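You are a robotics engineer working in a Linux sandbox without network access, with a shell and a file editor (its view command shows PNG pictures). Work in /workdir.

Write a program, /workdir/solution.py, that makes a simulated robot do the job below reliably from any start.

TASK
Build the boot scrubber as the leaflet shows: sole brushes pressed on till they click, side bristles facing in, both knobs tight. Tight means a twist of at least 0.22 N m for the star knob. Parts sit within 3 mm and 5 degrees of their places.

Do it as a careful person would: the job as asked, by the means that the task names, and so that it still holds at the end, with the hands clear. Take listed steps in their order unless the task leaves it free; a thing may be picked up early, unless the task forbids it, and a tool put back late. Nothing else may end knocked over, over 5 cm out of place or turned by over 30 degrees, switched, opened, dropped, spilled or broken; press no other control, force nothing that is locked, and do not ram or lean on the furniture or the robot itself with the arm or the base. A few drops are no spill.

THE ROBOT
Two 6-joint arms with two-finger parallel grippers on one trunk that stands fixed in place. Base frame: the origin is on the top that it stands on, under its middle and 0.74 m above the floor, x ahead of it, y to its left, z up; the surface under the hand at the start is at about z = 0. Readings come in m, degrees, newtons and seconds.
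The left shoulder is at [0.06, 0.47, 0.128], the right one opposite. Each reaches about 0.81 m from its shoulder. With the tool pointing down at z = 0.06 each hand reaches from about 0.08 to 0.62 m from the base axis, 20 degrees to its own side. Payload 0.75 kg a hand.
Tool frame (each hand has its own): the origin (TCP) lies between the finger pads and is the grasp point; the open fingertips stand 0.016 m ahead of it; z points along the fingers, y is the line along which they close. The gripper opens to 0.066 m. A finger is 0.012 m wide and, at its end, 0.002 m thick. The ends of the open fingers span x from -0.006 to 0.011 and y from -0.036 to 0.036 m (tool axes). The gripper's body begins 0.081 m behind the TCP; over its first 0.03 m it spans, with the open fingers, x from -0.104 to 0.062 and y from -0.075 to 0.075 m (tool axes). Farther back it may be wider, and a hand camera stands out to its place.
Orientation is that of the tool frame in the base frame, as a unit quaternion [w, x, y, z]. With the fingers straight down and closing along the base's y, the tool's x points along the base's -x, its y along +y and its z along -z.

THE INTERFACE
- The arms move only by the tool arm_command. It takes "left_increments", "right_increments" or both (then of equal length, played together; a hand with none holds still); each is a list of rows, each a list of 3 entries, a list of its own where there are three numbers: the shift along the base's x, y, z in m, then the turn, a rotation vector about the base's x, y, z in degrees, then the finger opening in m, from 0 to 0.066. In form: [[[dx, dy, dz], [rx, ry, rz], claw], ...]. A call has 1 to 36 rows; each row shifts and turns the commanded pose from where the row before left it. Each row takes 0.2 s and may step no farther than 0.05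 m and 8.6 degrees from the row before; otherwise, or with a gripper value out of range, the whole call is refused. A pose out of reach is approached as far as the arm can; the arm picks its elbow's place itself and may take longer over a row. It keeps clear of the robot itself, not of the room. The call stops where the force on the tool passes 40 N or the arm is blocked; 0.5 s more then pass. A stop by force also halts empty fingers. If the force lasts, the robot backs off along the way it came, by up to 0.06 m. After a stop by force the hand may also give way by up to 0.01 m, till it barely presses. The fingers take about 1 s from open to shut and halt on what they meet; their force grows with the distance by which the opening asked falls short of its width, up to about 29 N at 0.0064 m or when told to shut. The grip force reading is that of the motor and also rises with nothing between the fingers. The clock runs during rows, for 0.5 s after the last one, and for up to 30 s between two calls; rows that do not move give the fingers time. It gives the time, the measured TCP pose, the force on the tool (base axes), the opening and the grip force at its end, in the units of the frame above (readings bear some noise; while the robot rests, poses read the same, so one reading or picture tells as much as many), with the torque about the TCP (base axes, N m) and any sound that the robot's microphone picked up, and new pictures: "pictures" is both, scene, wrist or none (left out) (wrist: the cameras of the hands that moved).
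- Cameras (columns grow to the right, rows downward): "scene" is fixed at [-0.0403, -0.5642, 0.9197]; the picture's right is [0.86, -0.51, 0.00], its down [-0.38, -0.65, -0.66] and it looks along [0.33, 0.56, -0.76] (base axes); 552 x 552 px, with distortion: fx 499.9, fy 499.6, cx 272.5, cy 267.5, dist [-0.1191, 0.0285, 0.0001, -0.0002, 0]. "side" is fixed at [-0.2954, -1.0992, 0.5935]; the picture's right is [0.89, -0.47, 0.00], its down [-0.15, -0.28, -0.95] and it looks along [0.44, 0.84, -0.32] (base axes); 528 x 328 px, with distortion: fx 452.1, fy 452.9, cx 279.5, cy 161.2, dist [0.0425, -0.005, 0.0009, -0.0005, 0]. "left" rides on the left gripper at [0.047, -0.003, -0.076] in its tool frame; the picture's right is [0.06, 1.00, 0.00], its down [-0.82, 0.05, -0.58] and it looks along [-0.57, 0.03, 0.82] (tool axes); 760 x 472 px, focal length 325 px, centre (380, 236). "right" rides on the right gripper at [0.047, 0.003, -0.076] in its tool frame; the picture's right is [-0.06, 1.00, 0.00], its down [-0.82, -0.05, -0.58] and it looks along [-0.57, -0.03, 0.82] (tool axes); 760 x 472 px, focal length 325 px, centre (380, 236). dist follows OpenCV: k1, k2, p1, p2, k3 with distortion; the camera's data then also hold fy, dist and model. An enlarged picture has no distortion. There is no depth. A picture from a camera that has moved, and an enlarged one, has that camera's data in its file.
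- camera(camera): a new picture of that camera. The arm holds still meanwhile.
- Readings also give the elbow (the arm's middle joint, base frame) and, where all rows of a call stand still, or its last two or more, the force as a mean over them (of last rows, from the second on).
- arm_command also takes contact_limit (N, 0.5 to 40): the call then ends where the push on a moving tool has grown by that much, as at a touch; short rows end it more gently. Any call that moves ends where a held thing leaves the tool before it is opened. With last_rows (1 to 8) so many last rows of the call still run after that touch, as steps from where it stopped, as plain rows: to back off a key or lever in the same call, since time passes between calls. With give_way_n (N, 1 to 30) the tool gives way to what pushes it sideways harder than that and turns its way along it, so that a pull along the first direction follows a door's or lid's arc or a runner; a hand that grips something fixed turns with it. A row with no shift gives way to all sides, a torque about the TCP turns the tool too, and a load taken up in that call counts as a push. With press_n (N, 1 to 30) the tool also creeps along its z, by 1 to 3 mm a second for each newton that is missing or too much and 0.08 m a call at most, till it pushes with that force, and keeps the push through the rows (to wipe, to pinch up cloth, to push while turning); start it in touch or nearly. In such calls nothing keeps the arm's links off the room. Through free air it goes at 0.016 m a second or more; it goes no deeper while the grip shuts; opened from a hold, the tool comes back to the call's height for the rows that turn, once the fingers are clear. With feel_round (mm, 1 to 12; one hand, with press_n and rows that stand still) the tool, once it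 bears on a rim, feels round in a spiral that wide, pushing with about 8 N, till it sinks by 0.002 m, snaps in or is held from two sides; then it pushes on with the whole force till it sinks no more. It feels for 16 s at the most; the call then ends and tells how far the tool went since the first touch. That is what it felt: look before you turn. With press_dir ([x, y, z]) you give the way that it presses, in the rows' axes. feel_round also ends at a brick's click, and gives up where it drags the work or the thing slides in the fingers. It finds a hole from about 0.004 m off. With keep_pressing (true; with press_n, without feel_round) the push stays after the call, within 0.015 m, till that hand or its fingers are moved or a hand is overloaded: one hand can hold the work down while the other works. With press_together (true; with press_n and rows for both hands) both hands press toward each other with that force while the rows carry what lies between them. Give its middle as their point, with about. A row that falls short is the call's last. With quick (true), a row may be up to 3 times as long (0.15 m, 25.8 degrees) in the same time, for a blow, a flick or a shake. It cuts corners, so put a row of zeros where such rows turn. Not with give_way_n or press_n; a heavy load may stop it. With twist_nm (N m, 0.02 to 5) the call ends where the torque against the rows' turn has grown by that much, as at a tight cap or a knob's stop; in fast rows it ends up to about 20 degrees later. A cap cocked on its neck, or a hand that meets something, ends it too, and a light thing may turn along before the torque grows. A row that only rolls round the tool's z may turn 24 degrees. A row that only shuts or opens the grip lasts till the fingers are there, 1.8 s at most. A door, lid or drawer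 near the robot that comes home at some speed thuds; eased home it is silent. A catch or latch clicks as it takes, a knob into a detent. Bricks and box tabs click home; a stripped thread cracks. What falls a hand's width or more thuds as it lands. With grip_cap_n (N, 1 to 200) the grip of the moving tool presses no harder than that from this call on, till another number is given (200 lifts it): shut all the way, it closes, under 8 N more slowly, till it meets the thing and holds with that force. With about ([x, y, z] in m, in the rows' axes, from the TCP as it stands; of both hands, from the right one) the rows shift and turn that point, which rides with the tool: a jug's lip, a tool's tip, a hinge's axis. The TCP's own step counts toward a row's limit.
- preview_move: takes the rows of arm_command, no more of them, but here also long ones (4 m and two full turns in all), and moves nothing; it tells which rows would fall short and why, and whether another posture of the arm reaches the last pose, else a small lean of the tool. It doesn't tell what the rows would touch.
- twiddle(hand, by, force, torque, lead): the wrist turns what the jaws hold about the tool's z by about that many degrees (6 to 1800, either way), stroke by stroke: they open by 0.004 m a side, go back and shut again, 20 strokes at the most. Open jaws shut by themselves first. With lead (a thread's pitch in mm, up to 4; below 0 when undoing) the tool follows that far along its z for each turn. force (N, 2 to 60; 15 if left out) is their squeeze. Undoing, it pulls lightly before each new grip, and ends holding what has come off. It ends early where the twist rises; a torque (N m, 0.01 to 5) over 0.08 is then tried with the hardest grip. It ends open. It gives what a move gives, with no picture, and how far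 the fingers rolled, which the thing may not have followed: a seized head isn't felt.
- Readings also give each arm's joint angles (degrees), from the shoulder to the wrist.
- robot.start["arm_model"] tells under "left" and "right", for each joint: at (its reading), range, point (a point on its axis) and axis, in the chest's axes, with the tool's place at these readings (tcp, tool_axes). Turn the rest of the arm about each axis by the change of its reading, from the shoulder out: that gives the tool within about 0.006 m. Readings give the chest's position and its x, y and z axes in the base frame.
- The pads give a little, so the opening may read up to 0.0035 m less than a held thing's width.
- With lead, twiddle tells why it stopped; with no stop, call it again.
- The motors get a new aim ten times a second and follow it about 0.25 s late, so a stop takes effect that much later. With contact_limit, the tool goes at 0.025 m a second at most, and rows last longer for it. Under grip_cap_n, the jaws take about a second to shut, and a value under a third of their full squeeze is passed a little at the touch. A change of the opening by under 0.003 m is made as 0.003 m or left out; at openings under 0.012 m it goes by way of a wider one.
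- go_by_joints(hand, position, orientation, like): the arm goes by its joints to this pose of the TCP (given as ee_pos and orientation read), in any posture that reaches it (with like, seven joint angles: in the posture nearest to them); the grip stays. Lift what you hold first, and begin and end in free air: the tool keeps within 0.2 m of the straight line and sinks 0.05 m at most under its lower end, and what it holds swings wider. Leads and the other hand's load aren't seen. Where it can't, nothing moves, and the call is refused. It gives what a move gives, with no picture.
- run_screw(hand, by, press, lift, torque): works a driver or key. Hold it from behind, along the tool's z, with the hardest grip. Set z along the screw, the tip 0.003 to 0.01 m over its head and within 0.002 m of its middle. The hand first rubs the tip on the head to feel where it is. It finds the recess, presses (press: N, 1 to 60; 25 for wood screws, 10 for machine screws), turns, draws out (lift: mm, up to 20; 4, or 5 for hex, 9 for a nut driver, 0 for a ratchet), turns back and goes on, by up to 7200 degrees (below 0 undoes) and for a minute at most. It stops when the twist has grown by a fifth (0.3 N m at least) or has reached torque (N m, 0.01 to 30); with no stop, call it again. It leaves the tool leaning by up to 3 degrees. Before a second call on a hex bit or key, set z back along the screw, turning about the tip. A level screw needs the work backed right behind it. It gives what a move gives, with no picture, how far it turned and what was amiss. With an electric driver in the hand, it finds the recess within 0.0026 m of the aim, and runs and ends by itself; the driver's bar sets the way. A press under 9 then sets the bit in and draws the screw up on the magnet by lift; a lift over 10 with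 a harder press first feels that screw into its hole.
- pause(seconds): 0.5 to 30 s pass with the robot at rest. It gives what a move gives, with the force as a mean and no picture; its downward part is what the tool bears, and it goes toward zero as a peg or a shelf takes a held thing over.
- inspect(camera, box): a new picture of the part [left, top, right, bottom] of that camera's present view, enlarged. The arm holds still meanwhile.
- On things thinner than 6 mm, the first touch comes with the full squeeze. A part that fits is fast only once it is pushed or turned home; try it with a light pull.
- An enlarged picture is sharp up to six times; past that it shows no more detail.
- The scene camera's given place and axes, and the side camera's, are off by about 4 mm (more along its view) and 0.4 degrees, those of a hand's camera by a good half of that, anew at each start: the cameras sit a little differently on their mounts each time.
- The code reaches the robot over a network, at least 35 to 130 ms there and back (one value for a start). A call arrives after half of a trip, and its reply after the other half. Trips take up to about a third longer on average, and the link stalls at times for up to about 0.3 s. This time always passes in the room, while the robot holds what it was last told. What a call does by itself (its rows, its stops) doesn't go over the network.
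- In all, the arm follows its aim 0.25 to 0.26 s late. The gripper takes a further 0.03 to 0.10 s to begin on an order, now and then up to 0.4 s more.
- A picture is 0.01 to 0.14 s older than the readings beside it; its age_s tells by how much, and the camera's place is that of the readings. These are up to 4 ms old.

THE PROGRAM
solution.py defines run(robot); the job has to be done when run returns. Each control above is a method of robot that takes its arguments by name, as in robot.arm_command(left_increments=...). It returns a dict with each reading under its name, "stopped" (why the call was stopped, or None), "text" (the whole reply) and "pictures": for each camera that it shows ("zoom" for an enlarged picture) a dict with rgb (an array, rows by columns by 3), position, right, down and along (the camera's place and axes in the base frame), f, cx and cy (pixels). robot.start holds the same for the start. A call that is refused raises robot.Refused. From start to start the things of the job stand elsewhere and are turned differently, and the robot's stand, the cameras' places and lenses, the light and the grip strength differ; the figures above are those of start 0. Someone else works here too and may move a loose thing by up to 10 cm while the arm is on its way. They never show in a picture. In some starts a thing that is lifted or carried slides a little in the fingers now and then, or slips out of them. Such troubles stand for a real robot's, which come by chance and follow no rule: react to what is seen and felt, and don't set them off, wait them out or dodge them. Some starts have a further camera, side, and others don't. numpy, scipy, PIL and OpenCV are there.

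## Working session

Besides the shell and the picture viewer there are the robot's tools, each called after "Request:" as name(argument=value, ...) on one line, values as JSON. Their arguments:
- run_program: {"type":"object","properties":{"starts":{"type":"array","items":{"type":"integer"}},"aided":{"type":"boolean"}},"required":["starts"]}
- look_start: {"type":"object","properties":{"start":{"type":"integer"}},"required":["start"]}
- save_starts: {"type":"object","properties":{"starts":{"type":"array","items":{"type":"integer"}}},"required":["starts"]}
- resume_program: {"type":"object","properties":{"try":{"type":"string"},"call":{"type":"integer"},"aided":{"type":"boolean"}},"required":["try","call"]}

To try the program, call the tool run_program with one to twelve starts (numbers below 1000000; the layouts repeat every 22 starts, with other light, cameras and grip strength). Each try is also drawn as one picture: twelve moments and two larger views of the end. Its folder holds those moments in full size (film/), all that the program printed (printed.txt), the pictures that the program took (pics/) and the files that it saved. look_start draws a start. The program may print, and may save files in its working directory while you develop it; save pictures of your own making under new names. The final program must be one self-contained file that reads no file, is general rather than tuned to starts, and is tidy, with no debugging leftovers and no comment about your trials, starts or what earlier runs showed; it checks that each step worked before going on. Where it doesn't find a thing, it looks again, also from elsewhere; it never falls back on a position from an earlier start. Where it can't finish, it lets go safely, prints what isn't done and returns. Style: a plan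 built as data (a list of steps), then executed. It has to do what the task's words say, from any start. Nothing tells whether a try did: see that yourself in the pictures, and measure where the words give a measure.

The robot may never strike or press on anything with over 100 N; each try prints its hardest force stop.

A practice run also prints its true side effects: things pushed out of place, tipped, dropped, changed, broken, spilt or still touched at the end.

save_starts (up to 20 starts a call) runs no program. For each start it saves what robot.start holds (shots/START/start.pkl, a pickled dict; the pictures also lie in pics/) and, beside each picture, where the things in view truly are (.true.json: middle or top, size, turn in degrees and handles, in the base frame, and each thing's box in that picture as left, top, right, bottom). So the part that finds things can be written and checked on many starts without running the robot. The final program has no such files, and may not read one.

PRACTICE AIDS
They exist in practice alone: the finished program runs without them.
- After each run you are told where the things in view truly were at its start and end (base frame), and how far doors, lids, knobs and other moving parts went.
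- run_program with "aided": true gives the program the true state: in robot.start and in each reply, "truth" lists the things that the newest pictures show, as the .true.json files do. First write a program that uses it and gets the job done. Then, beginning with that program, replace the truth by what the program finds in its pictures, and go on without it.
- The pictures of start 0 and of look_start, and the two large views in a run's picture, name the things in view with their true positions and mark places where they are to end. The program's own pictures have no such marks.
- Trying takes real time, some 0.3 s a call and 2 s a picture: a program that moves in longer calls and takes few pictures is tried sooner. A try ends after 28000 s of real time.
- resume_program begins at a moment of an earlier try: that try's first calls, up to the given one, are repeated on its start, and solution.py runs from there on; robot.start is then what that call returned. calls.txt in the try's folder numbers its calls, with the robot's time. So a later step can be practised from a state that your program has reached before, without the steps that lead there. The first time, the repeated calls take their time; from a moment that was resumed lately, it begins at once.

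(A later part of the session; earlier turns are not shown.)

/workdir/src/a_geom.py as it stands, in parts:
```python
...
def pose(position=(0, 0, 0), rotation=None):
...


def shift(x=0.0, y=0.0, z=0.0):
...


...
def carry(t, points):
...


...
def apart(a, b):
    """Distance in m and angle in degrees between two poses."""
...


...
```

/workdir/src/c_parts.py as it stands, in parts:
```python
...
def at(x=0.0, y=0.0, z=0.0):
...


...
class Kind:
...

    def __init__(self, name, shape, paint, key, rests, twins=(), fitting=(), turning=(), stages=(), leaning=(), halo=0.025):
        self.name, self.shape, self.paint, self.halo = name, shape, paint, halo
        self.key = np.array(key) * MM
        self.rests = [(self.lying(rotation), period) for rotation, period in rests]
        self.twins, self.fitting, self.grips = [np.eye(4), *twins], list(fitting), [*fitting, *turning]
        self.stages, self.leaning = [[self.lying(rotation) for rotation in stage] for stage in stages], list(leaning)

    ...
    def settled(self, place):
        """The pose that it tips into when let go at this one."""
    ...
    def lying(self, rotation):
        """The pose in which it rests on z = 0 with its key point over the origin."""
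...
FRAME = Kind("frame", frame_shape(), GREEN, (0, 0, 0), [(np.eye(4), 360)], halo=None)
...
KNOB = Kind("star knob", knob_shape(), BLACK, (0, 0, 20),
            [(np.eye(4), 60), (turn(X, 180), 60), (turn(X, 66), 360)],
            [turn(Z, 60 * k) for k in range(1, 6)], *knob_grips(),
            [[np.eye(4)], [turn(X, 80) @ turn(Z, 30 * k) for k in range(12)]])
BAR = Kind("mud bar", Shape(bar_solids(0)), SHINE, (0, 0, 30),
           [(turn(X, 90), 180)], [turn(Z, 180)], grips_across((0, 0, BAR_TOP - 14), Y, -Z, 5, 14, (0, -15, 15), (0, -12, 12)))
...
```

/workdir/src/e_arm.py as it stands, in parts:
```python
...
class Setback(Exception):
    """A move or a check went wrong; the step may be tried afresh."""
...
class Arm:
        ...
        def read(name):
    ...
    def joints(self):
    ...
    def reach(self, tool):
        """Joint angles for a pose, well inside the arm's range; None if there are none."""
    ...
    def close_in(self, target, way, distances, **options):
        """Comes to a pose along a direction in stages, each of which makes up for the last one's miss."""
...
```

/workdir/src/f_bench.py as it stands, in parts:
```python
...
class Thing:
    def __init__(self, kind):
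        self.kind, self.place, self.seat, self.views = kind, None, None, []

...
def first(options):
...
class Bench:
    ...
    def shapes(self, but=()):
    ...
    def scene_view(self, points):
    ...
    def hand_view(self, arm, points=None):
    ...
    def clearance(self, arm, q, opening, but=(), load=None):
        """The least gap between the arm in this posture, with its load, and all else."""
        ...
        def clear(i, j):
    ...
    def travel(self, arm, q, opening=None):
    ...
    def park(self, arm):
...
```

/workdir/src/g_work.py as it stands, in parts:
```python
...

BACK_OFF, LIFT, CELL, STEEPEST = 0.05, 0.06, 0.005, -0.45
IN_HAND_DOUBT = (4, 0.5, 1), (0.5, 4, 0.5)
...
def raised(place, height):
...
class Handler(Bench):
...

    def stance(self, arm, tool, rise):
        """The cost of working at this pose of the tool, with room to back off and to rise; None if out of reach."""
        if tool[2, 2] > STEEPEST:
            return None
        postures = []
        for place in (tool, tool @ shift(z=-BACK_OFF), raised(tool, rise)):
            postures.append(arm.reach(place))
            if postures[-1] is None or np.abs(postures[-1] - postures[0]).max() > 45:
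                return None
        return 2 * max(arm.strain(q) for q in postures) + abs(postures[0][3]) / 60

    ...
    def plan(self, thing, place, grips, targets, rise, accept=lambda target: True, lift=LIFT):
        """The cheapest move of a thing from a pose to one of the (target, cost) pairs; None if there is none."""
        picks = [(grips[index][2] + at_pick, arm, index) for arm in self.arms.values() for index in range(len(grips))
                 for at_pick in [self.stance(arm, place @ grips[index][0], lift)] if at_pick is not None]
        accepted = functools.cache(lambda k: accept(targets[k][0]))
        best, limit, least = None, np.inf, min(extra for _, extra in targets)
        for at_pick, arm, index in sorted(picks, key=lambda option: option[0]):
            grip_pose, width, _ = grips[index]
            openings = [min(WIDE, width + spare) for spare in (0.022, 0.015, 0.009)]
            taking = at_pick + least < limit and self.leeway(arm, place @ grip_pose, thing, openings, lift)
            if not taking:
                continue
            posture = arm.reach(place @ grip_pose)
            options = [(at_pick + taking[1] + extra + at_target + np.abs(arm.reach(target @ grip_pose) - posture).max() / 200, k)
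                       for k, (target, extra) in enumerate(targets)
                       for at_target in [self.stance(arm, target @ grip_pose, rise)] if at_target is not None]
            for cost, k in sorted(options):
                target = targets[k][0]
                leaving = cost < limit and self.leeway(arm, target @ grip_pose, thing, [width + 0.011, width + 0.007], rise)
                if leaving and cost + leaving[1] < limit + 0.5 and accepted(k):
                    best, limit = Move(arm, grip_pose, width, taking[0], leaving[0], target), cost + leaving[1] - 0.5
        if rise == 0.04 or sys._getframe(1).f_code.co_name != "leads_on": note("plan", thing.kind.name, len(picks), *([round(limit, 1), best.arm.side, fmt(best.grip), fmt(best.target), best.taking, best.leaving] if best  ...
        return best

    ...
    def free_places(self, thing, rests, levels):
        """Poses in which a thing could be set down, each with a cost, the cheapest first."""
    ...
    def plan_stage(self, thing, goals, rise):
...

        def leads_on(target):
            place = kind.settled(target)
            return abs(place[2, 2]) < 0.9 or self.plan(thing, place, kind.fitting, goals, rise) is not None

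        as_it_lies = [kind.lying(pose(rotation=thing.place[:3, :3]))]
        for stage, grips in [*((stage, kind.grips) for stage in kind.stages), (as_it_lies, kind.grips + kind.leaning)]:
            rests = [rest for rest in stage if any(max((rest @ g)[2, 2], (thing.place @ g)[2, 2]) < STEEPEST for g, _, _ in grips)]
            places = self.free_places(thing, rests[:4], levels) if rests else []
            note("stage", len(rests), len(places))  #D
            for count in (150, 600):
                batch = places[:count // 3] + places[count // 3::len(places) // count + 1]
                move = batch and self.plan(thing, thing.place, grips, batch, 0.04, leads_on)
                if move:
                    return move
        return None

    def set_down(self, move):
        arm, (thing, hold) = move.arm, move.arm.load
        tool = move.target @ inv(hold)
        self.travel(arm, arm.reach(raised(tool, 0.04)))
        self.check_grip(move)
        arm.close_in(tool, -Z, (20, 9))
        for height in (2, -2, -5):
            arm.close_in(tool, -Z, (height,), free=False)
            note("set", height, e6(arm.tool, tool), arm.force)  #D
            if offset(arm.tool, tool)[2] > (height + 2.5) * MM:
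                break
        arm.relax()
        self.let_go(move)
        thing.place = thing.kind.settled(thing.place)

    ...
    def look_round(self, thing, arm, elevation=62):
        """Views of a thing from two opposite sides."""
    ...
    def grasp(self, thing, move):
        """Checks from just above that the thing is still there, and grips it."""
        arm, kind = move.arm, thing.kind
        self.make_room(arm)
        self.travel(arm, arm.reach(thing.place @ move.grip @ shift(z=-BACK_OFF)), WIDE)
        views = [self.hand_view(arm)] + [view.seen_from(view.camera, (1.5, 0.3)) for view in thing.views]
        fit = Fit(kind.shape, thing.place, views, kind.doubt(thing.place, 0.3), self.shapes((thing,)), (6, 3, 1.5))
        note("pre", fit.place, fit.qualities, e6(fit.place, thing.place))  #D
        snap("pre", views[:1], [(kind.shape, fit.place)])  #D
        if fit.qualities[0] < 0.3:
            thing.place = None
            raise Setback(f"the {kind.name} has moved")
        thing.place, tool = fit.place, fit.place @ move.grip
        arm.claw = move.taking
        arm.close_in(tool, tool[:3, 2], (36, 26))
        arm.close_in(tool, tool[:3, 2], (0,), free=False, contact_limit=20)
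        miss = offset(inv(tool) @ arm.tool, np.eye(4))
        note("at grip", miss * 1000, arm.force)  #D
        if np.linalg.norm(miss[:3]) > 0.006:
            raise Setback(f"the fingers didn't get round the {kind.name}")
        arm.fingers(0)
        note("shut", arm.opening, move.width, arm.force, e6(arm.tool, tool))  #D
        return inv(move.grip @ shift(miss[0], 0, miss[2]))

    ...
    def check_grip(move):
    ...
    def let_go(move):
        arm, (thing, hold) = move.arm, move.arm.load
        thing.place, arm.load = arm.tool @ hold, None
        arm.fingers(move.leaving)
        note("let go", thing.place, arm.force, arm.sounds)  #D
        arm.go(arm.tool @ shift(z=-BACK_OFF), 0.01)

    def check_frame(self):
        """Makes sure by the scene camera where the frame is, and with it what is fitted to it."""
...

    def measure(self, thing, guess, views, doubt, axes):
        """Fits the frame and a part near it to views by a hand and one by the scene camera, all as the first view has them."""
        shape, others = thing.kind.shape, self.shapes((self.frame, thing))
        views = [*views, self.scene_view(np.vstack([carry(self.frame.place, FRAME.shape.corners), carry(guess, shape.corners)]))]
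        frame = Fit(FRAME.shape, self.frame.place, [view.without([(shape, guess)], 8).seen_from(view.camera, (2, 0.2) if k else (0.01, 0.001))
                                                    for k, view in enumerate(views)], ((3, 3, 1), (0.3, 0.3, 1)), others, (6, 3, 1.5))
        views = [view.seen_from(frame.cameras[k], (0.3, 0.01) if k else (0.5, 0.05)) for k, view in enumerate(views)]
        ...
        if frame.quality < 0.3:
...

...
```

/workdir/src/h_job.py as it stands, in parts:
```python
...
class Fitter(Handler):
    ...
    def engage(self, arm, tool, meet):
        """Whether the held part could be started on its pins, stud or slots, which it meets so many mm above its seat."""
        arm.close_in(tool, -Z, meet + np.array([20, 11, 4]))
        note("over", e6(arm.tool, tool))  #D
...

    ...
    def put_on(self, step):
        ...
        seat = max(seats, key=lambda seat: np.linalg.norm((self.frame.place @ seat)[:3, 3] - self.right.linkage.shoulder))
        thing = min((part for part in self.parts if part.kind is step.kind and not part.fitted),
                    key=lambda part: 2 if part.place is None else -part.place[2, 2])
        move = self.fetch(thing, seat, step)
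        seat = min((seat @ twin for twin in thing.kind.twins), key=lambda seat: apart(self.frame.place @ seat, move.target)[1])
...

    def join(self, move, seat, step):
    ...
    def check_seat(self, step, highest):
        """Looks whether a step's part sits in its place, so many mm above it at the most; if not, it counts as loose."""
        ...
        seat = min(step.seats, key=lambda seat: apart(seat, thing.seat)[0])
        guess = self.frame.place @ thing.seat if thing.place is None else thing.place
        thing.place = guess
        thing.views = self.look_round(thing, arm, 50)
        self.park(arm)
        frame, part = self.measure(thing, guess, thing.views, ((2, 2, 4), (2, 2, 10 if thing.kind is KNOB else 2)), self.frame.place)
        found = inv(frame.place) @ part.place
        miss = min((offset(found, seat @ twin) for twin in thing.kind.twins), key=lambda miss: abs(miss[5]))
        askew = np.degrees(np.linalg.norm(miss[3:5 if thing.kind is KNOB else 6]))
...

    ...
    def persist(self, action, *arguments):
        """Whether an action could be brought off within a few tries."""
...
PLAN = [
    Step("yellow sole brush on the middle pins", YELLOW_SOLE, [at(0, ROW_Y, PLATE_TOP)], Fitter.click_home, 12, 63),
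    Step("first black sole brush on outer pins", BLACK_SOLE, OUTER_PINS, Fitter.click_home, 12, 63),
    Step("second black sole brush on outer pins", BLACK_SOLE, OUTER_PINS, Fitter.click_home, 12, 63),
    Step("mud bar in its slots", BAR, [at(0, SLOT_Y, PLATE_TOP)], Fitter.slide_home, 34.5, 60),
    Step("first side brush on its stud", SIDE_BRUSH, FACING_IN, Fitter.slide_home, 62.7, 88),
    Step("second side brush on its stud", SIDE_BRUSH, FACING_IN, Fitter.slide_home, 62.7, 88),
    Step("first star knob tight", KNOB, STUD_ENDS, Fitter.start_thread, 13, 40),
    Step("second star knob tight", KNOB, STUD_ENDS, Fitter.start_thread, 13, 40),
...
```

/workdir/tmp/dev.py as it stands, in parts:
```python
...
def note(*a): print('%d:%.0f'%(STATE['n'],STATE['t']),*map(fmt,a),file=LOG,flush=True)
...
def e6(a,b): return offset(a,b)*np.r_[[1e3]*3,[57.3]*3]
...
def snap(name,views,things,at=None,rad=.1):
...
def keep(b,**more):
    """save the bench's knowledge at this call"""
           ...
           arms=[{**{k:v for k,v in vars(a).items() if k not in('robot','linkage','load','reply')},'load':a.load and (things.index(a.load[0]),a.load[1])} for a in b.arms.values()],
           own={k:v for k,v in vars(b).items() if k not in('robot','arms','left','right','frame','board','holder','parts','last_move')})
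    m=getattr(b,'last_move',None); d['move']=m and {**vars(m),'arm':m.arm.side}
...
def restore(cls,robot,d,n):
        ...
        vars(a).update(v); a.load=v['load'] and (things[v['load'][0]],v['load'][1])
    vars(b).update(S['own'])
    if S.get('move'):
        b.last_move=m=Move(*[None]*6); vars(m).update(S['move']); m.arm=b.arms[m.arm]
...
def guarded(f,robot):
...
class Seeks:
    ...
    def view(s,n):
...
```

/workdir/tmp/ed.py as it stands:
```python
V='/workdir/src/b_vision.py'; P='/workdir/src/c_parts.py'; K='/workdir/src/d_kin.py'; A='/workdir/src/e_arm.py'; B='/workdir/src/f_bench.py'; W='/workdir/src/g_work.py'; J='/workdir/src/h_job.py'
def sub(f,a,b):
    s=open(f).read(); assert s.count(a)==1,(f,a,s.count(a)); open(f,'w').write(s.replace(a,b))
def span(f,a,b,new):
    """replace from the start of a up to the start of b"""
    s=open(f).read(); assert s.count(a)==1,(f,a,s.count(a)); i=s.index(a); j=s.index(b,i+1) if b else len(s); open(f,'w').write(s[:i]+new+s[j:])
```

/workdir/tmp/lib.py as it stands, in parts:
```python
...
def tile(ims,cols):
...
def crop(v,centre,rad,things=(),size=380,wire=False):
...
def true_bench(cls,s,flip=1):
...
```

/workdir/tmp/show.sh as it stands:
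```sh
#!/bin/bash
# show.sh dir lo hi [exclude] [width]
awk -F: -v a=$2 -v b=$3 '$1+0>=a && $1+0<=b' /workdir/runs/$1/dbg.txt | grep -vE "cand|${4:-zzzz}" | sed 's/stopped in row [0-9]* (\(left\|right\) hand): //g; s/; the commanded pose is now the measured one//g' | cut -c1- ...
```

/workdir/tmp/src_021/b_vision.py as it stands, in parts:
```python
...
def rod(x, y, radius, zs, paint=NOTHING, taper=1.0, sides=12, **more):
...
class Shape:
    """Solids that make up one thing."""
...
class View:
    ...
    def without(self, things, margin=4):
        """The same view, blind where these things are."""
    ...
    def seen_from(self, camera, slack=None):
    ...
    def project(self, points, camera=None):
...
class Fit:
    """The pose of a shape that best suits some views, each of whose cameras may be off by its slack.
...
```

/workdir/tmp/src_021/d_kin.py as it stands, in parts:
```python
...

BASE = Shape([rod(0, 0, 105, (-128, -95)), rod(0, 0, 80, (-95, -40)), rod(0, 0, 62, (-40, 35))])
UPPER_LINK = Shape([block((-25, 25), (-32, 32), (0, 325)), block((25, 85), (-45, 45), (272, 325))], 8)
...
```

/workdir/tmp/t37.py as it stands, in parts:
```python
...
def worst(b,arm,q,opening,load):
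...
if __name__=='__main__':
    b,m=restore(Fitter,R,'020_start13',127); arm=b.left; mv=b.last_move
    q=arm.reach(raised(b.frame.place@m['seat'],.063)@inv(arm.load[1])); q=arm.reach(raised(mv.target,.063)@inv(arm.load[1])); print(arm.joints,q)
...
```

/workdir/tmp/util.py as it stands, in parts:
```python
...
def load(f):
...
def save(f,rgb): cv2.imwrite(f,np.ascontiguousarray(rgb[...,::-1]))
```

View /workdir/tmp/o.jpg

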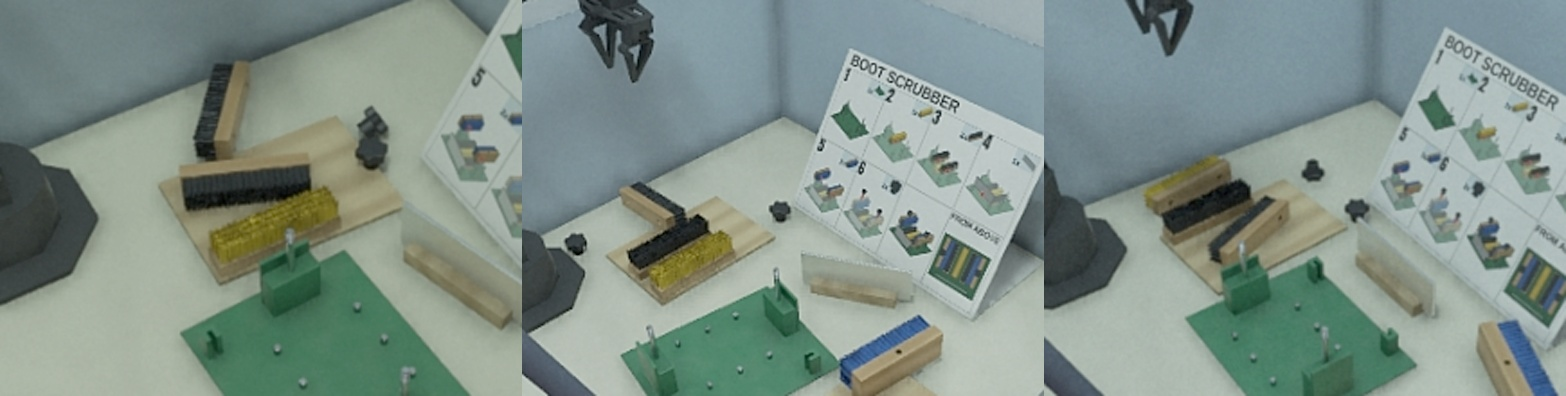

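```bash
cd /workdir/tmp; cat > e43.py <<'EOF'
from ed import *
span(W,'        def leads_on(target):','    def set_down(','''        def leads_on(target):
            place = kind.settled(target)
            if any(place[2, :3] @ (rest @ twin)[2, :3] > 0.99 for rest in kind.stages[0] for twin in kind.twins):
                return self.plan(thing, place, kind.fitting, goals, rise) is not None
            return self.plan(thing, place, kind.grips, [(place, 0)], 0) is not None

        as_it_lies = [kind.lying(pose(rotation=thing.place[:3, :3]))]
        for stage, grips in [*((stage, kind.grips) for stage in kind.stages), (as_it_lies, kind.grips + kind.leaning)]:
            grips = [g for g in grips for arm in self.arms.values() if self.stance(arm, thing.place @ g[0], LIFT) is not None]
            steepness = [min([(rest @ g[0])[2, 2] for g in grips], default=0) for rest in stage]
            rests = [stage[k] for k in np.argsort(steepness) if steepness[k] < STEEPEST]
            for start in range(0, len(rests), 3):
                places = self.free_places(thing, rests[start:start + 3], levels)
                note("stage", len(rests), len(places))  #D
                for count in (150, 600):
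                    batch = places[:count // 3] + places[count // 3::len(places) // count + 1]
                    move = batch and self.plan(thing, thing.place, grips, batch, 0.04, leads_on)
                    if move:
                        return move
        return None

''')
sub(W,'''            grips = [g for g in grips for arm in self.arms.values() if self.stance(arm, thing.place @ g[0], LIFT) is not None]''',
'''            grips = [g for g in grips if any(self.stance(arm, thing.place @ g[0], LIFT) is not None for arm in self.arms.values())]''')
sub(B,'self.kind, self.place, self.seat, self.views = kind, None, None, []','self.kind, self.place, self.seat, self.views, self.tries = kind, None, None, [], 0')
sub(J,'''                    key=lambda part: 2 if part.place is None else -part.place[2, 2])
''','''                    key=lambda part: 3 * part.tries + (2 if part.place is None else -part.place[2, 2]))
        thing.tries += 1
''')
EOF
python e43.py; cat > t41.py <<'EOF'
import sys,time,io; sys.path.insert(0,'/workdir/tmp')
from dev import *
from t37 import worst
S=[s.seats[k] for s,k in zip(PLAN,(0,1,0,0,1,0,1,0))]
for s,i in ((9,5),):
    b=true_bench(Handler,s,1 if s%2 else -1)
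    for j,seat in zip([0,3,4,7,1,2],S): b.parts[j].seat=seat; b.parts[j].place=b.frame.place@seat
    t=b.parts[i]; arm=b.left; out=[]; pl=t.place; t.place=None
    for g,w,c in t.kind.grips:
        tool=pl@g
        if tool[2,2]>STEEPEST: continue
        qs=[arm.linkage.joints(p) for p in (tool,tool@shift(z=-.05),raised(tool,.06))]
        if any(q is None for q in qs): continue
        ws=[worst(b,arm,q,w+.009,None) for q in qs]
        out.append((ws[0][0],ws,round(np.degrees(np.arccos(-tool[2,2]))),qs[0].round(),qs[2].round()))
    for o in sorted(out,key=lambda o:-o[0])[:7]: print(*o[1:])
EOF
python t41.py; python t23.py 17 10
```

```text
[(6, 3, 'wall'), (0, 3, 'wall'), (6, 3, 'wall')] 25 [ -12.  -10.  147.    2.   68. -177.] [ -12.  -19.  141.    2.   83. -176.]
[(5, 3, 'wall'), (0, 3, 'wall'), (5, 3, 'wall')] 25 [-12. -10. 147.   2.  68.   3.] [-12. -19. 141.   2.  83.   4.]
[(4, 4, 'self0'), (30, 1, 'bar holder'), (28, 4, 'self0')] 35 [  2.  -1. 143.  -7.  73. 172.] [  2. -12. 138.  -7.  88. 171.]
[(3, 3, 'self0'), (30, 1, 'bar holder'), (26, 3, 'wall')] 25 [  1. -10. 148.  -6.  67. 170.] [  1. -20. 142.  -6.  83. 169.]
[(3, 4, 'self0'), (30, 1, 'bar holder'), (28, 4, 'self0')] 45 [  4.   7. 138.  -7.  79. 174.] [  4.  -3. 135.  -7.  93. 172.]
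[(2, 3, 'wall'), (-6, 3, 'wall'), (2, 3, 'wall')] 35 [-12.  -1. 142.   2.  74.   2.] [-12. -11. 137.   2.  88.   3.]
[(2, 3, 'wall'), (-6, 3, 'wall'), (2, 3, 'wall')] 35 [ -12.   -1.  142.    2.   74. -178.] [ -12.  -11.  137.    2.   88. -177.]
17 ye:l(60,46,0)l(44,50,0)L[3s] bl:l(44,50,0)L[5s] bl:L mu:L si:r(40,-15,0)L[3s] si:R st:l(35,38,8)l(30,40,8)L+l st:L+l
10 ye:L bl:L bl:l(30,38,8)L[4s] mu:L si:r(37,-13,0)L[8s] si:R st:l(34,37,8)l(29,39,8)L[4s]+l st:L+l
```

```bash
cd /workdir/tmp; python - <<'EOF'
from dev import *
S=Seeks('020_start5'); ims=[]
base=np.array([.06,.47,0])
c=[]
for n in S.raw:
    v=S.view(n); p=v.project(base+[0,0,.06]); loc=carry(inv(v.camera),base)
    if loc[2]>.1 and (p>60).all() and (p<v.size-60).all(): c.append((v.f/loc[2],n))
    S.cache.clear()
c.sort(reverse=True); print(c[:12])
for _,n in (c[0],c[2],c[len(c)//2]):
    v=S.view(n); ctr=base+[.03,0,.06]; im=crop(v,ctr,.14,size=500)
    cc=v.project(ctr); r=.14*v.f/np.linalg.norm(v.camera[:3,3]-ctr); k=500/(2*r)
    for rad,z,col in ((105,10,(255,0,0)),(72,10,(0,255,0)),(72,55,(0,255,255)),(52,79,(255,255,0)),(52,150,(255,0,255))):
        a=np.linspace(0,6.28,40); P_=base+np.c_[rad*np.cos(a),rad*np.sin(a),a*0+z]*1e-3
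        for p in v.project(P_): cv2.circle(im,tuple(((p-cc)*k+250).astype(int).tolist()),1,col,-1)
    ims.append(np.clip(255*(im/255.)**.7,0,255).astype(np.uint8))
save('/workdir/tmp/o.jpg',tile(ims,3))
EOF
```

```text
[(np.float64(1147.1556386647226), 57), (np.float64(880.7066320234952), 72), (np.float64(879.4401085956042), 55), (np.float64(856.141280461433), 293), (np.float64(704.4519803188723), 4), (np.float64(664.9791688287921), 10), (np.float64(598.9148883364943), 12), (np.float64(551.9983861112955), 8)]
```

View /workdir/tmp/o.jpg

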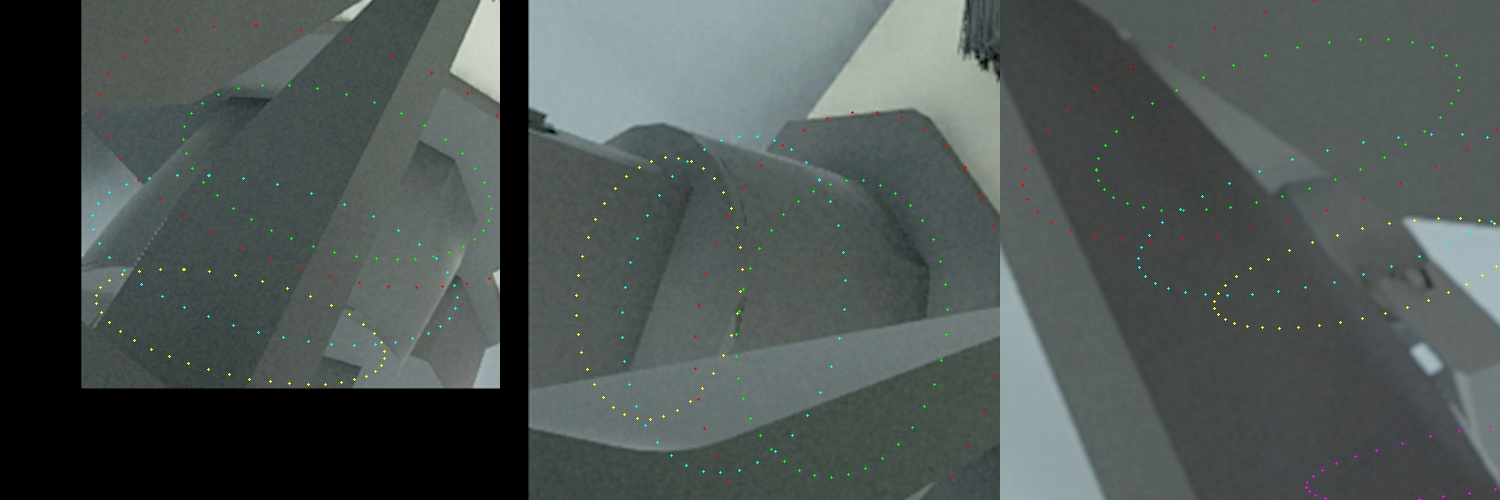

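```bash
cd /workdir/tmp; cat > e44.py <<'EOF'
from ed import *
sub(K,'BASE = Shape([rod(0, 0, 105, (-128, -95)), rod(0, 0, 80, (-95, -40)), rod(0, 0, 62, (-40, 35))])',
 'BASE = Shape([rod(0, 0, 105, (-128, -116)), rod(0, 0, 74, (-116, -49), taper=0.8), rod(0, 0, 55, (-49, 35))])')
EOF
python e44.py; python t41.py | head -3; python t23.py 9 18 1 2 14
cat > /workdir/solution.py <<'EOF'
import sys; sys.path.insert(0,'/workdir/tmp')
from dev import *
def job(robot):
    d=robot.start
    b,m=restore(Fitter,robot,'020_start13',277)
    b.placed={PLAN[k]:p for k,p in zip((0,1,2),[p for p in b.parts if p.fitted])}
    step=PLAN[m['step']]; mv=b.last_move; thing=mv.arm.load[0]
    seat=min((m['seat']@tw for tw in thing.kind.twins), key=lambda s: apart(b.frame.place@s, mv.target)[1])
    b.join(mv,seat,step); b.check_seat(step,3)
    for s in PLAN[4:]:
        keep(b,step=PLAN.index(s))
        if not b.persist(b.carry_out,s): break
def run(robot): guarded(job,robot)
EOF
python - <<'EOF'
from ed import *
f='/workdir/tmp/dev.py'
sub(f,"if k not in('robot','arms','left','right','frame','board','holder','parts','last_move')})","if k not in('robot','arms','left','right','frame','board','holder','parts','last_move','placed')},\n           placed={PLAN.index(s):things.index(t) for s,t in b.placed.items()})")
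sub(f,"    vars(b).update(S['own'])\n","    vars(b).update(S['own']); b.placed={PLAN[s]:things[t] for s,t in S.get('placed',{}).items()}\n")
EOF
```

```text
[(7, 3, 'self0'), (7, 3, 'self0'), (7, 3, 'self0')] 0 [ -9. -33. 160.   0.  53.   7.] [ -9. -43. 152.   0.  71.   7.]
[(7, 5, 'self0'), (30, 1, 'bar holder'), (30, 1, 'bar holder')] 35 [  2.  -1. 143.  -7.  73.  -8.] [  2. -12. 138.  -7.  88.  -9.]
[(7, 5, 'self0'), (30, 1, 'bar holder'), (30, 1, 'bar holder')] 45 [  4.   7. 138.  -7.  79.  -6.] [  4.  -3. 135.  -7.  93.  -8.]
9 ye:L bl:L bl:l(31,35,8)L[3s] mu:L si:R si:R st:L+l st:L+l
18 ye:L bl:l(25,37,8)L[4s] bl:l(33,34,8)L[6s] mu:L si:L si:r(29,-15,0)R st:L+l st:L+l
1 ye:L bl:l(38,31,8)L[7s] bl:l(29,37,8)L[3s] mu:L si:r(37,-11,0)L si:R st:l(57,46,0)L+l st:L+l
2 ye:L bl:l(48,49,-0)L bl:l(25,34,8)L[5s] mu:L si:r(39,-15,0)L[3s] si:R st:L+FAIL st:L+l
14 ye:L bl:l(29,37,8)L[7s] bl:l(29,39,8)L[4s] mu:L si:L si:R st:L+l st:L+l
```

Request:
resume_program(try="020_start13", call=277)

```text
start 13: the program ran to its end; ended at 1239 s after 270 calls; force stops 0; side effects: none; picture: runs/022_start13/film.png
truly, at the start (base frame, m): scrubber frame middle [0.241, 0.103, 0.061], turned -178.0 degrees; mud bar middle [0.441, 0.121, 0.038], turned -87.0 degrees; blue side brush middle [0.345, -0.088, 0.033], turned -88.0 degrees; blue side brush middle [0.319, -0.196, 0.033], turned -90.0 degrees; black sole brush middle [0.351, 0.328, 0.025], turned 81.0 degrees; yellow sole brush middle [0.272, 0.264, 0.031], turned -89.0 degrees; black sole brush middle [0.28, 0.487, 0.017], turned -63.0 degrees; star knob middle [0.512, 0.342, 0.015], turned 9.0 degrees; star knob middle [0.397, 0.406, 0.023], turned -7.0 degrees; sole brush board middle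 [0.311, 0.328, 0.004], turned -89.0 degrees; yellow glove cap middle [0.4, -0.385, 0.036], turned -90.0 degrees; blower unit middle [0.316, -0.6, 0.043], turned -90.0 degrees; blue filter cover middle [0.26, -0.348, 0.022], turned -90.0 degrees; orange boot nozzle middle [0.383, -0.311, 0.048], turned -90.0 degrees; short tube middle [0.475, -0.385, 0.052], turned -90.0 degrees; long tube middle [0.475, -0.311, 0.082], turned -90.0 degrees
truly, at the end (base frame, m): scrubber frame middle [0.241, 0.101, 0.061], turned -179.0 degrees; mud bar middle [0.238, 0.19, 0.038], turned -179.0 degrees; blue side brush middle [0.325, 0.085, 0.085], turned 1.0 degrees; blue side brush middle [0.327, -0.165, 0.033], turned -77.0 degrees; black sole brush middle [0.191, 0.082, 0.031], turned 1.0 degrees; yellow sole brush middle [0.241, 0.083, 0.031], turned -179.0 degrees; black sole brush middle [0.291, 0.084, 0.031], turned 1.0 degrees; star knob middle [0.512, 0.342, 0.015], turned 9.0 degrees; star knob middle [0.398, 0.406, 0.023], turned -7.0 degrees; sole brush board middle [0.312, 0.328, 0.004], turned -89.0 degrees; blower unit middle [0.316, -0.6, 0.043], turned -90.0 degrees; yellow glove cap middle [0.4, -0.385, 0.036], turned -90.0 degrees; blue filter cover middle [0.26, -0.348, 0.022], turned -90.0 degrees; orange boot nozzle middle [0.383, -0.311, 0.048], turned -90.0 degrees; short tube middle [0.475, -0.385, 0.052], turned -90.0 degrees; cover board middle [0.36, -0.348, 0.012], turned -90.0 degrees
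Setback: the side brush isn't in its place
Setback: the side brush wouldn't go on
Setback: the side brush isn't in its place
Setback: the fingers didn't get round the side brush
Setback: the side brush isn't in its place
```

```bash
cd /workdir; tmp/show.sh 022_start13 277 400 "! |seek|ground|plan|frame|KEPT" 175 | head -70
```

```text
278:0 route 3 4
281:629 measure (0.145 0.665) [-0.27 1.36 -0.22 0.06 -0.02 0.01] (0.739 0.477) [-1.39 0.26 0.47 -0.64 0.19 -0.60]
284:634 over [0.04 0.90 39.7 0.16 0.05 -0.00]
285:635 lower 27.5 [-0.83 -1.06 30.0 -0.26 0.01 0.19] [-3.40 -0.40 3.90] 0.0046
286:639 slid 6 0 [-3.96 -1.15 19.6 -0.34 0.08 0.26] [-2.70 -0.10 3.20] 0.0046
287:644 slid 6 0 [-3.94 -1.45 18.4 -0.22 0.20 0.27] [-1.00 -2.30 4.80] 0.0046
288:648 slid 8 0.7 [-3.83 -1.49 18.2 -0.46 0.30 0.38] [-2.70 0.80 9.50] 0.0046
289:652 slid 8 1.3 [-3.72 -1.22 17.9 -0.32 -0.04 0.40] [-1.20 0.30 10.5] 0.0046
290:656 slid 12 1.3 [-3.81 -1.32 17.7 -0.44 -0.05 0.28] [-1.60 -0.60 10.4] 0.0046
291:658 eased [-3.73 -0.98 17.7 -0.58 0.18 0.28] [1.20 -3.30 7.50] ()
296:662 measure (0.0322 0.687) [0.02 0.19 -0.05 0.01 -0.02 -0.01] (0.669 0.446) [-7.10 0.26 -0.91 -0.08 -10.0 -0.30]
299:667 over [0.34 1.33 37.2 -0.10 -0.40 0.18]
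300:668 lower 27.5 [-1.30 -0.15 26.6 0.02 0.16 0.22] [-2.40 0.70 2.50] 0.0046
301:672 slid 6 0 [-3.78 -1.20 18.0 0.28 0.49 0.37] [0.60 -1.30 7.90] 0.0046
302:677 slid 6 0 [-3.78 -1.10 17.9 0.28 0.49 0.37] [-1.90 0.10 6.20] 0.0046
303:681 slid 8 0.7 [-3.67 -1.11 17.7 0.13 0.48 0.04] [-1.30 0.40 4.60] 0.0046
304:685 slid 8 1.3 [-3.57 -1.04 17.5 0.02 0.59 0.16] [-0.30 -1.00 1.90] 0.0046
305:689 slid 12 1.3 [-3.57 -0.82 17.0 0.14 0.48 0.16] [-1.80 1.20 10.5] 0.0046
306:692 eased [-3.59 -0.33 17.1 0.26 0.60 0.26] [-1.20 -0.30 5.90] ()
311:695 measure (0.487 0.681) [0.19 0.19 -0.04 0.01 -0.02 -0.03] (0.698 0.298) [-7.25 0.39 -1.73 0.83 -10.4 0.61]
314:700 over [0.63 0.50 39.1 -0.27 -0.01 -0.19]
315:702 lower 27.5 [1.07 -0.46 26.2 0.05 -0.02 0.19] [0.50 -0.40 0.10] 0.0046
316:706 slid 6 0 [0.92 0.06 -0.34 0.16 0.04 0.13] [0.30 1.10 -0.30] 0.0046
317:710 slid 6 0 [0.54 0.10 -0.56 0.14 0.49 0.12] [-0.50 1.30 4.90] 0.0046
318:713 eased [-0.07 0.28 -0.65 0.39 0.63 0.19] [-1.80 1.60 3.60] ()
319:714 let go <236.6 193.9 7.3|y92.7 t0.6> [-2.10 0.60 -0.10] ()
326:734 measure (0.626 0.697 0.588) [-1.93 -2.64 -1.94 0.05 -0.06 -0.05] (0.865 0.792 0.626) [1.72 2.02 -1.27 -0.02 0.78 -0.25]
326:734 SEAT mud bar 0.771 [0.09 -1.36 -0.05 -0.40 0.13 -0.04]
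329:734 route 3 7
337:760 pre <347.9 -101.7 32.8|y-177.6 t0.5> (0.861 0.752 0.764) [-0.31 -0.02 0.24 -0.15 0.24 -0.04]
340:766 at grip [0.22 -0.05 -0.02 -3.12 -6.39 -2.03] [-0.20 0.00 1.50]
341:767 shut 0.0536 0.054 [-0.50 0.00 8.20] [-0.22 0.04 -0.26 0.24 -0.36 0.21]
342:769 lifted 0.0536 [0.20 -0.40 -3.40]
343:769 route 3 6
346:776 measure (0.7 0.552) [0.51 -0.46 0.79 -0.03 -0.07 -0.09] (0.879 0.778) [0.63 -0.78 -2.60 -0.79 -0.12 0.53]
349:780 over [1.15 0.12 62.8 -0.14 -0.07 -0.20]
350:782 lower 55.7 [0.29 0.08 61.2 0.65 -0.14 0.19] [3.50 4.20 2.10] 0.0536
351:789 felt [0.18 -1.07 21.4 2.31 -0.91 -0.03] [-0.40 0.30 -1.60] 0.0536
352:793 slid 6 0 [0.45 -0.95 12.3 2.45 -0.76 0.01] [1.60 -1.90 9.30] 0.0536
353:797 slid 6 0 [0.50 -0.70 1.59 2.47 -1.04 -0.21] [-0.30 -1.30 6.10] 0.0536
354:801 slid 8 0.7 [0.77 -0.38 0.52 3.60 -0.65 -0.38] [-1.80 -4.60 6.90] 0.0536
355:805 slid 8 1.3 [0.88 -0.18 0.32 3.67 -0.61 -0.21] [-2.30 -3.80 5.90] 0.0536
356:808 eased [0.58 -0.85 0.36 3.09 -0.18 -0.37] [-1.70 -3.10 1.20] ()
357:810 let go <342.5 90.3 86.8|y-87.9 t3.1> [-1.20 -3.30 -0.10] ()
358:812 route 3 1
363:826 route 3 11
365:833 measure (0.821 0.795 0.692) [0.72 1.53 -0.47 0.04 -0.09 0.09] (0.689 0.913 0.742) [0.77 -1.33 -0.77 3.03 -0.35 0.78]
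365:833 SEAT side brush 0.8 [0.36 1.06 1.78 -180.0 -0.35 -0.12]
365:833 SETBACK the side brush isn't in its place
375:856 pre <322.0 -210.2 32.6|y-179.3 t0.8> (0.953 0.76 0.939) [-0.24 0.86 0.21 0.02 -0.07 0.14]
378:861 at grip [-0.68 0.66 1.87 3.90 -2.39 -0.60] [1.00 -0.60 1.40]
379:863 shut 0.0536 0.054 [-0.80 0.20 2.50] [2.40 0.98 -1.35 -0.13 -0.14 0.05]
380:865 lifted 0.0536 [1.20 1.20 -3.60]
381:865 route 3 1
384:872 measure (0.711 0.618) [-0.09 -1.57 0.92 -0.03 -0.11 -0.01] (0.863 0.745) [0.25 -0.48 -2.61 -0.14 -0.16 0.43]
387:877 over [0.28 -0.46 68.5 -0.41 -0.15 0.55]
388:878 lower 55.7 [0.68 0.19 61.2 0.60 0.11 -0.22] [1.30 -0.60 5.50] 0.0536
389:883 felt [-0.16 -1.36 50.7 3.51 -0.45 0.34] [-1.70 -0.40 -0.40] 0.0536
390:887 slid 6 0 [-0.02 -1.70 50.6 2.86 -1.15 0.39] [-0.40 -2.50 5.90] 0.0536
391:891 slid 6 0 [0.08 -1.50 50.6 2.89 -1.13 0.31] [-2.50 -3.90 7.00] 0.0536
392:895 slid 8 0.7 [-0.20 -0.95 50.4 3.45 -1.17 0.21] [0.00 -2.10 10.2] 0.0536
393:899 slid 8 1.3 [-0.33 -1.04 50.2 4.37 -1.07 0.23] [-1.40 -2.70 7.50] 0.0536
394:904 slid 12 1.3 [-0.80 -1.52 50.1 5.17 -1.59 0.06] [-0.50 -2.90 13.9] 0.0536
395:906 eased [-0.89 -1.99 50.0 4.79 -0.99 0.25] [0.60 3.40 -2.10] ()
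400:910 measure (0.779 0.553) [-0.65 -1.71 -0.39 -0.01 0.07 -0.03] (0.869 0.795) [-0.48 0.13 -0.55 -0.24 -0.29 0.21]
```

```bash
cd /workdir/runs/022_start13; ls s2*hover* s3*hover* | head; python - <<'EOF'
import cv2,numpy as np
ims=[cv2.imread(f's{n}_hover.jpg') for n in (281,296,311)]
im=np.vstack([i[:472] for i in ims]); im=(255*(im/255.)**.75).astype(np.uint8)
cv2.imwrite('/workdir/tmp/o.jpg',cv2.resize(im,None,fx=.9,fy=.9))
EOF
```

```text
s281_hover.jpg
s296_hover.jpg
s311_hover.jpg
s326_hover.jpg
s346_hover.jpg
s365_hover.jpg
s384_hover.jpg
```

View /workdir/tmp/o.jpg

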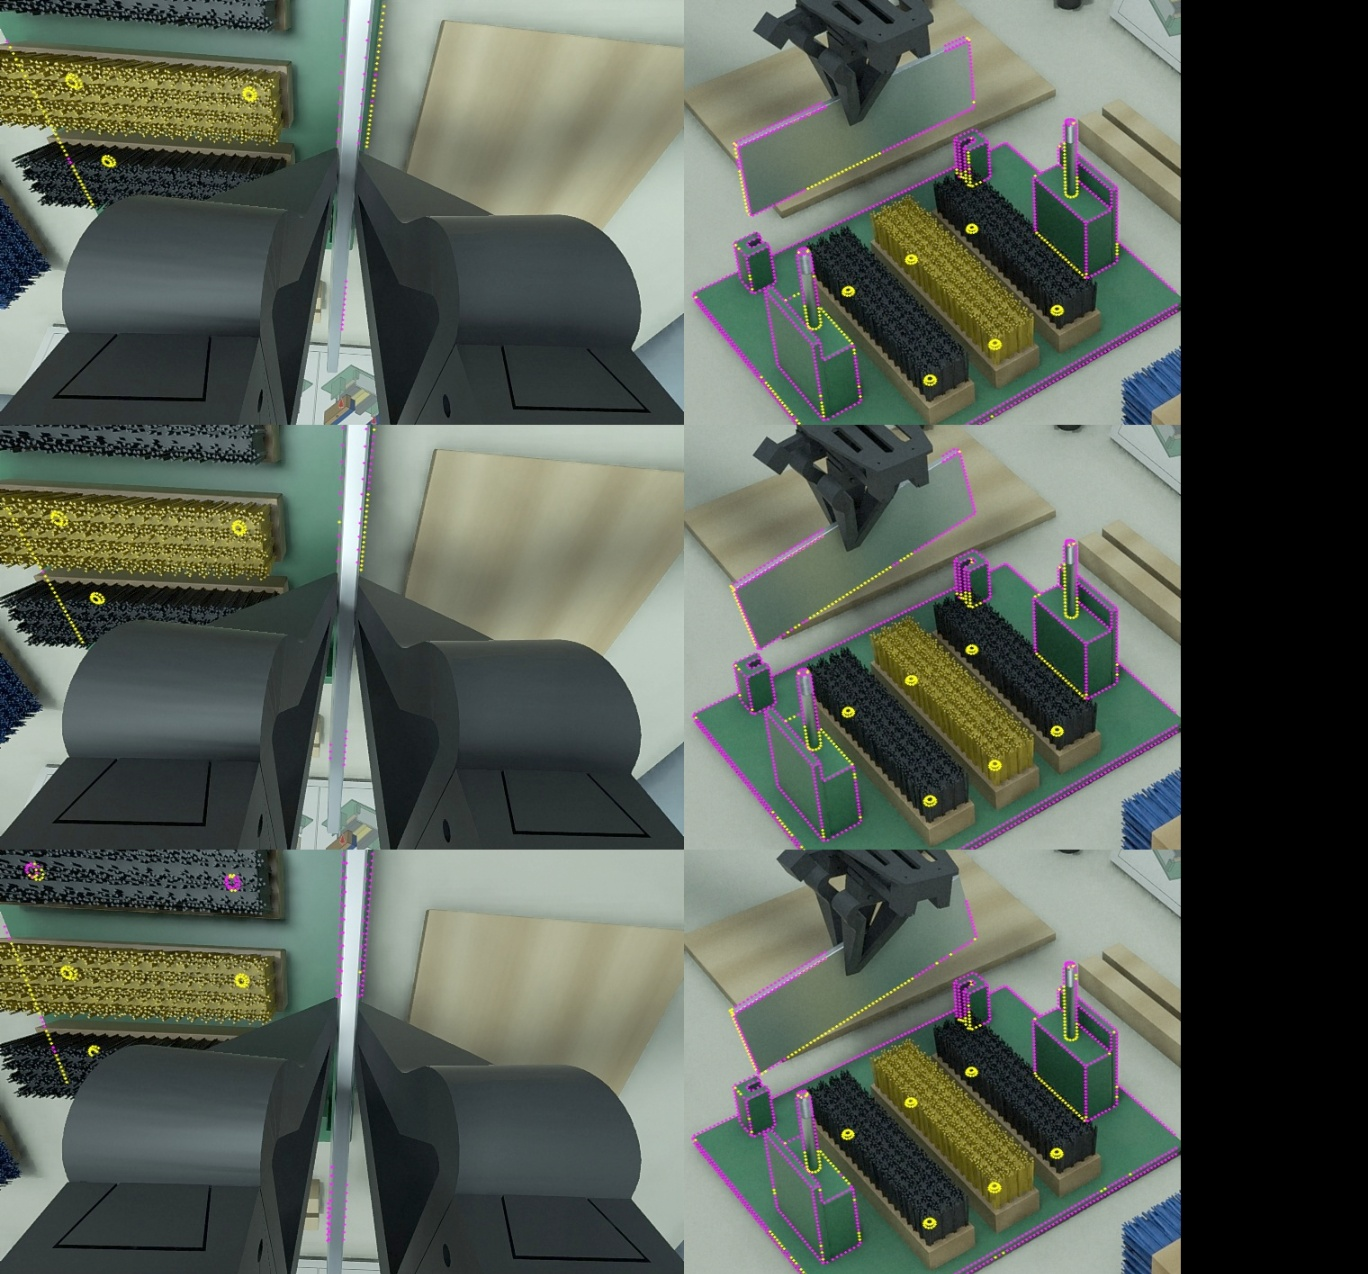

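```bash
cd /workdir/tmp; cat > e45.py <<'EOF'
from ed import *
import re
span(W,'    def measure(self',None,'''    def measure(self, thing, guess, views, doubt, axes, more=()):
        """Fits the frame and a part near it to views by a hand and one by the scene camera, all as the first view has them.

        more: further views of the frame alone, from nearly the same posture as the first.
        """
        shape, others = thing.kind.shape, self.shapes((self.frame, thing))
        views = [*views, self.scene_view(np.vstack([carry(self.frame.place, FRAME.shape.corners), carry(guess, shape.corners)]))]
        bare = [view.without([(shape, guess)], 6).seen_from(view.camera, (2, 0.2) if k else (0.01, 0.001)) for k, view in enumerate(views)]
        frame = Fit(FRAME.shape, self.frame.place, bare + [view.seen_from(view.camera, (0.3, 0.05)) for view in more],
                    ((3, 3, 1), (0.3, 0.3, 1)), others, (6, 3, 1.5))
        views = [view.seen_from(frame.cameras[k], (0.3, 0.01) if k else (0.5, 0.05)) for k, view in enumerate(views)]
        part = Fit(shape, guess, views, doubt, others + [(FRAME.shape, frame.place)], axes=axes)
        note("measure", frame.qualities, e6(frame.place, self.frame.place), part.qualities, e6(inv(axes) @ part.place, inv(axes) @ guess))  #D
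        snap("hover", [v.seen_from(c) for v, c in zip(views, part.cameras)], [(shape, part.place), (FRAME.shape, frame.place)])  #D
        if frame.quality < 0.3:
            raise Setback("the frame has moved")
        return frame, part

    def line_up(self, move, seat, rise):
        """Holds the part over its seat, measures it and the frame there, and gives the tool's pose that seats it."""
        arm, (thing, hold) = move.arm, move.arm.load
        self.check_frame()
        hover, more = raised(self.frame.place @ seat, rise) @ inv(hold), []
        higher = first(q for height in (0.07, 0.04) for q in [arm.reach(raised(hover, height))]
                       if q is not None and self.clearance(arm, q, arm.opening, load=arm.load) > 0.012)
        if higher is not None:
            self.travel(arm, higher)
            more = [self.hand_view(arm).without([(thing.kind.shape, arm.tool @ hold)], 6)]
        self.travel(arm, arm.reach(hover))
        self.check_grip(move)
        frame, part = self.measure(thing, arm.tool @ hold, [self.hand_view(arm)], IN_HAND_DOUBT, arm.tool, more)
        arm.load = thing, inv(arm.tool) @ part.place
        return frame.place @ seat @ inv(arm.load[1])
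''')
sub(W,'BACK_OFF, LIFT, CELL, STEEPEST = 0.05, 0.06, 0.005, -0.45','LIFT, CELL, STEEPEST = 0.06, 0.005, -0.45')
sub(W,'def stance(self, arm, tool, rise):','def stance(self, arm, tool, thing, rise):')
s=open(W).read()
s=s.replace('tool @ shift(z=-BACK_OFF), raised(tool, rise)','tool @ thing.kind.back_off, raised(tool, rise)')
s=s.replace('self.stance(arm, place @ grips[index][0], lift)','self.stance(arm, place @ grips[index][0], thing, lift)').replace('self.stance(arm, target @ grip_pose, rise)','self.stance(arm, target @ grip_pose, thing, rise)').replace('self.stance(arm, thing.place @ g[0], LIFT)','self.stance(arm, thing.place @ g[0], thing, LIFT)')
s=s.replace('move.grip @ shift(z=-BACK_OFF)','move.grip @ kind.back_off').replace('arm.tool @ shift(z=-BACK_OFF)','arm.tool @ thing.kind.back_off')
s=s.replace('arm.close_in(tool, tool[:3, 2], (36, 26))','arm.close_in(tool, tool[:3, 2], kind.back_off[2, 3] / MM * np.array([-0.73, -0.53]))')
open(W,'w').write(s)
sub(J,'arm.tool @ shift(z=-BACK_OFF)','arm.tool @ KNOB.back_off')
sub(P,'leaning=(), halo=0.025):','leaning=(), halo=0.025, back_off=50):')
sub(P,'''        self.key = np.array(key) * MM
''','''        self.key, self.back_off = np.array(key) * MM, at(z=-back_off)
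''')
sub(P,'for k in range(12)]])\nBAR','for k in range(12)]], back_off=36)\nBAR')
sub(J,'meet + np.array([20, 11, 4])','meet + np.array([18, 10, 4])')
s=open(J).read().replace('start_thread, 13, 40)','start_thread, 13, 36)'); open(J,'w').write(s)
sub(J,'key=lambda miss: abs(miss[5]))','key=lambda miss: np.linalg.norm(miss[3:]))')
span(J,'        thing = min((part for part','        thing.tries += 1','''        spot = (self.frame.place @ seat)[:2, 3]

        def rank(part):
            if part.place is None:
                return 3 * part.tries + 2
            return -99 if np.linalg.norm(part.place[:2, 3] - spot) < 0.015 else 3 * part.tries - part.place[2, 2]

        thing = min((part for part in self.parts if part.kind is step.kind and not part.fitted), key=rank)
''')
sub(J,'''        guess = self.frame.place @ thing.seat if thing.place is None else thing.place
        thing.place = guess
        thing.views = self.look_round(thing, arm, 50)
        self.park(arm)
        frame, part = self.measure(thing, guess, thing.views,''','''        thing.place = self.frame.place @ thing.seat if thing.place is None else thing.place
        thing.views = self.look_round(thing, arm, 50)
        self.park(arm)
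        frame, part = self.measure(thing, thing.place, thing.views,''')
EOF
python e45.py; grep -n BACK_OFF ../src/*; sed -i "s/^        t.kind.*back_off.*//" t23.py; python t23.py 2
```

```text
2 ye:L bl:l(48,49,-0)L[3s] bl:l(25,34,8)L[6s] mu:L si:r(39,-15,0)L[4s] si:R st:L+l st:L+l
```

Request:
resume_program(try="020_start13", call=277)

```text
start 13: the program ran to its end; ended at 1537 s after 337 calls; force stops 0; side effects: none; picture: runs/023_start13/film.png
truly, at the start (base frame, m): scrubber frame middle [0.241, 0.103, 0.061], turned -178.0 degrees; mud bar middle [0.441, 0.121, 0.038], turned -87.0 degrees; blue side brush middle [0.345, -0.088, 0.033], turned -88.0 degrees; blue side brush middle [0.319, -0.196, 0.033], turned -90.0 degrees; black sole brush middle [0.351, 0.328, 0.025], turned 81.0 degrees; yellow sole brush middle [0.272, 0.264, 0.031], turned -89.0 degrees; black sole brush middle [0.28, 0.487, 0.017], turned -63.0 degrees; star knob middle [0.512, 0.342, 0.015], turned 9.0 degrees; star knob middle [0.397, 0.406, 0.023], turned -7.0 degrees; sole brush board middle [0.311, 0.328, 0.004], turned -89.0 degrees; yellow glove cap middle [0.4, -0.385, 0.036], turned -90.0 degrees; blower unit middle [0.316, -0.6, 0.043], turned -90.0 degrees; blue filter cover middle [0.26, -0.348, 0.022], turned -90.0 degrees; orange boot nozzle middle [0.383, -0.311, 0.048], turned -90.0 degrees; short tube middle [0.475, -0.385, 0.052], turned -90.0 degrees; long tube middle [0.475, -0.311, 0.082], turned -90.0 degrees
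truly, at the end (base frame, m): scrubber frame middle [0.244, 0.11, 0.061], turned -178.0 degrees; mud bar middle [0.241, 0.198, 0.038], turned -178.0 degrees; blue side brush middle [0.161, 0.09, 0.085], turned -178.0 degrees; blue side brush middle [0.328, 0.094, 0.085], turned 3.0 degrees; black sole brush middle [0.195, 0.091, 0.031], turned 2.0 degrees; yellow sole brush middle [0.245, 0.092, 0.031], turned -178.0 degrees; black sole brush middle [0.295, 0.093, 0.031], turned 2.0 degrees; star knob middle [0.345, 0.095, 0.124], turned -9.0 degrees; star knob middle [0.145, 0.089, 0.124], turned -72.0 degrees; sole brush board middle [0.312, 0.328, 0.004], turned -89.0 degrees; blower unit middle [0.316, -0.6, 0.043], turned -90.0 degrees; yellow glove cap middle [0.4, -0.385, 0.036], turned -90.0 degrees; blue filter cover middle [0.26, -0.348, 0.022], turned -90.0 degrees; orange boot nozzle middle [0.383, -0.311, 0.048], turned -90.0 degrees; short tube middle [0.475, -0.385, 0.052], turned -90.0 degrees; cover board middle [0.36, -0.348, 0.012], turned -90.0 degrees
Setback: the right arm was stopped: stopped in row 7 (right hand): the held thing left the tool; the commanded pose is now the measured one
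```

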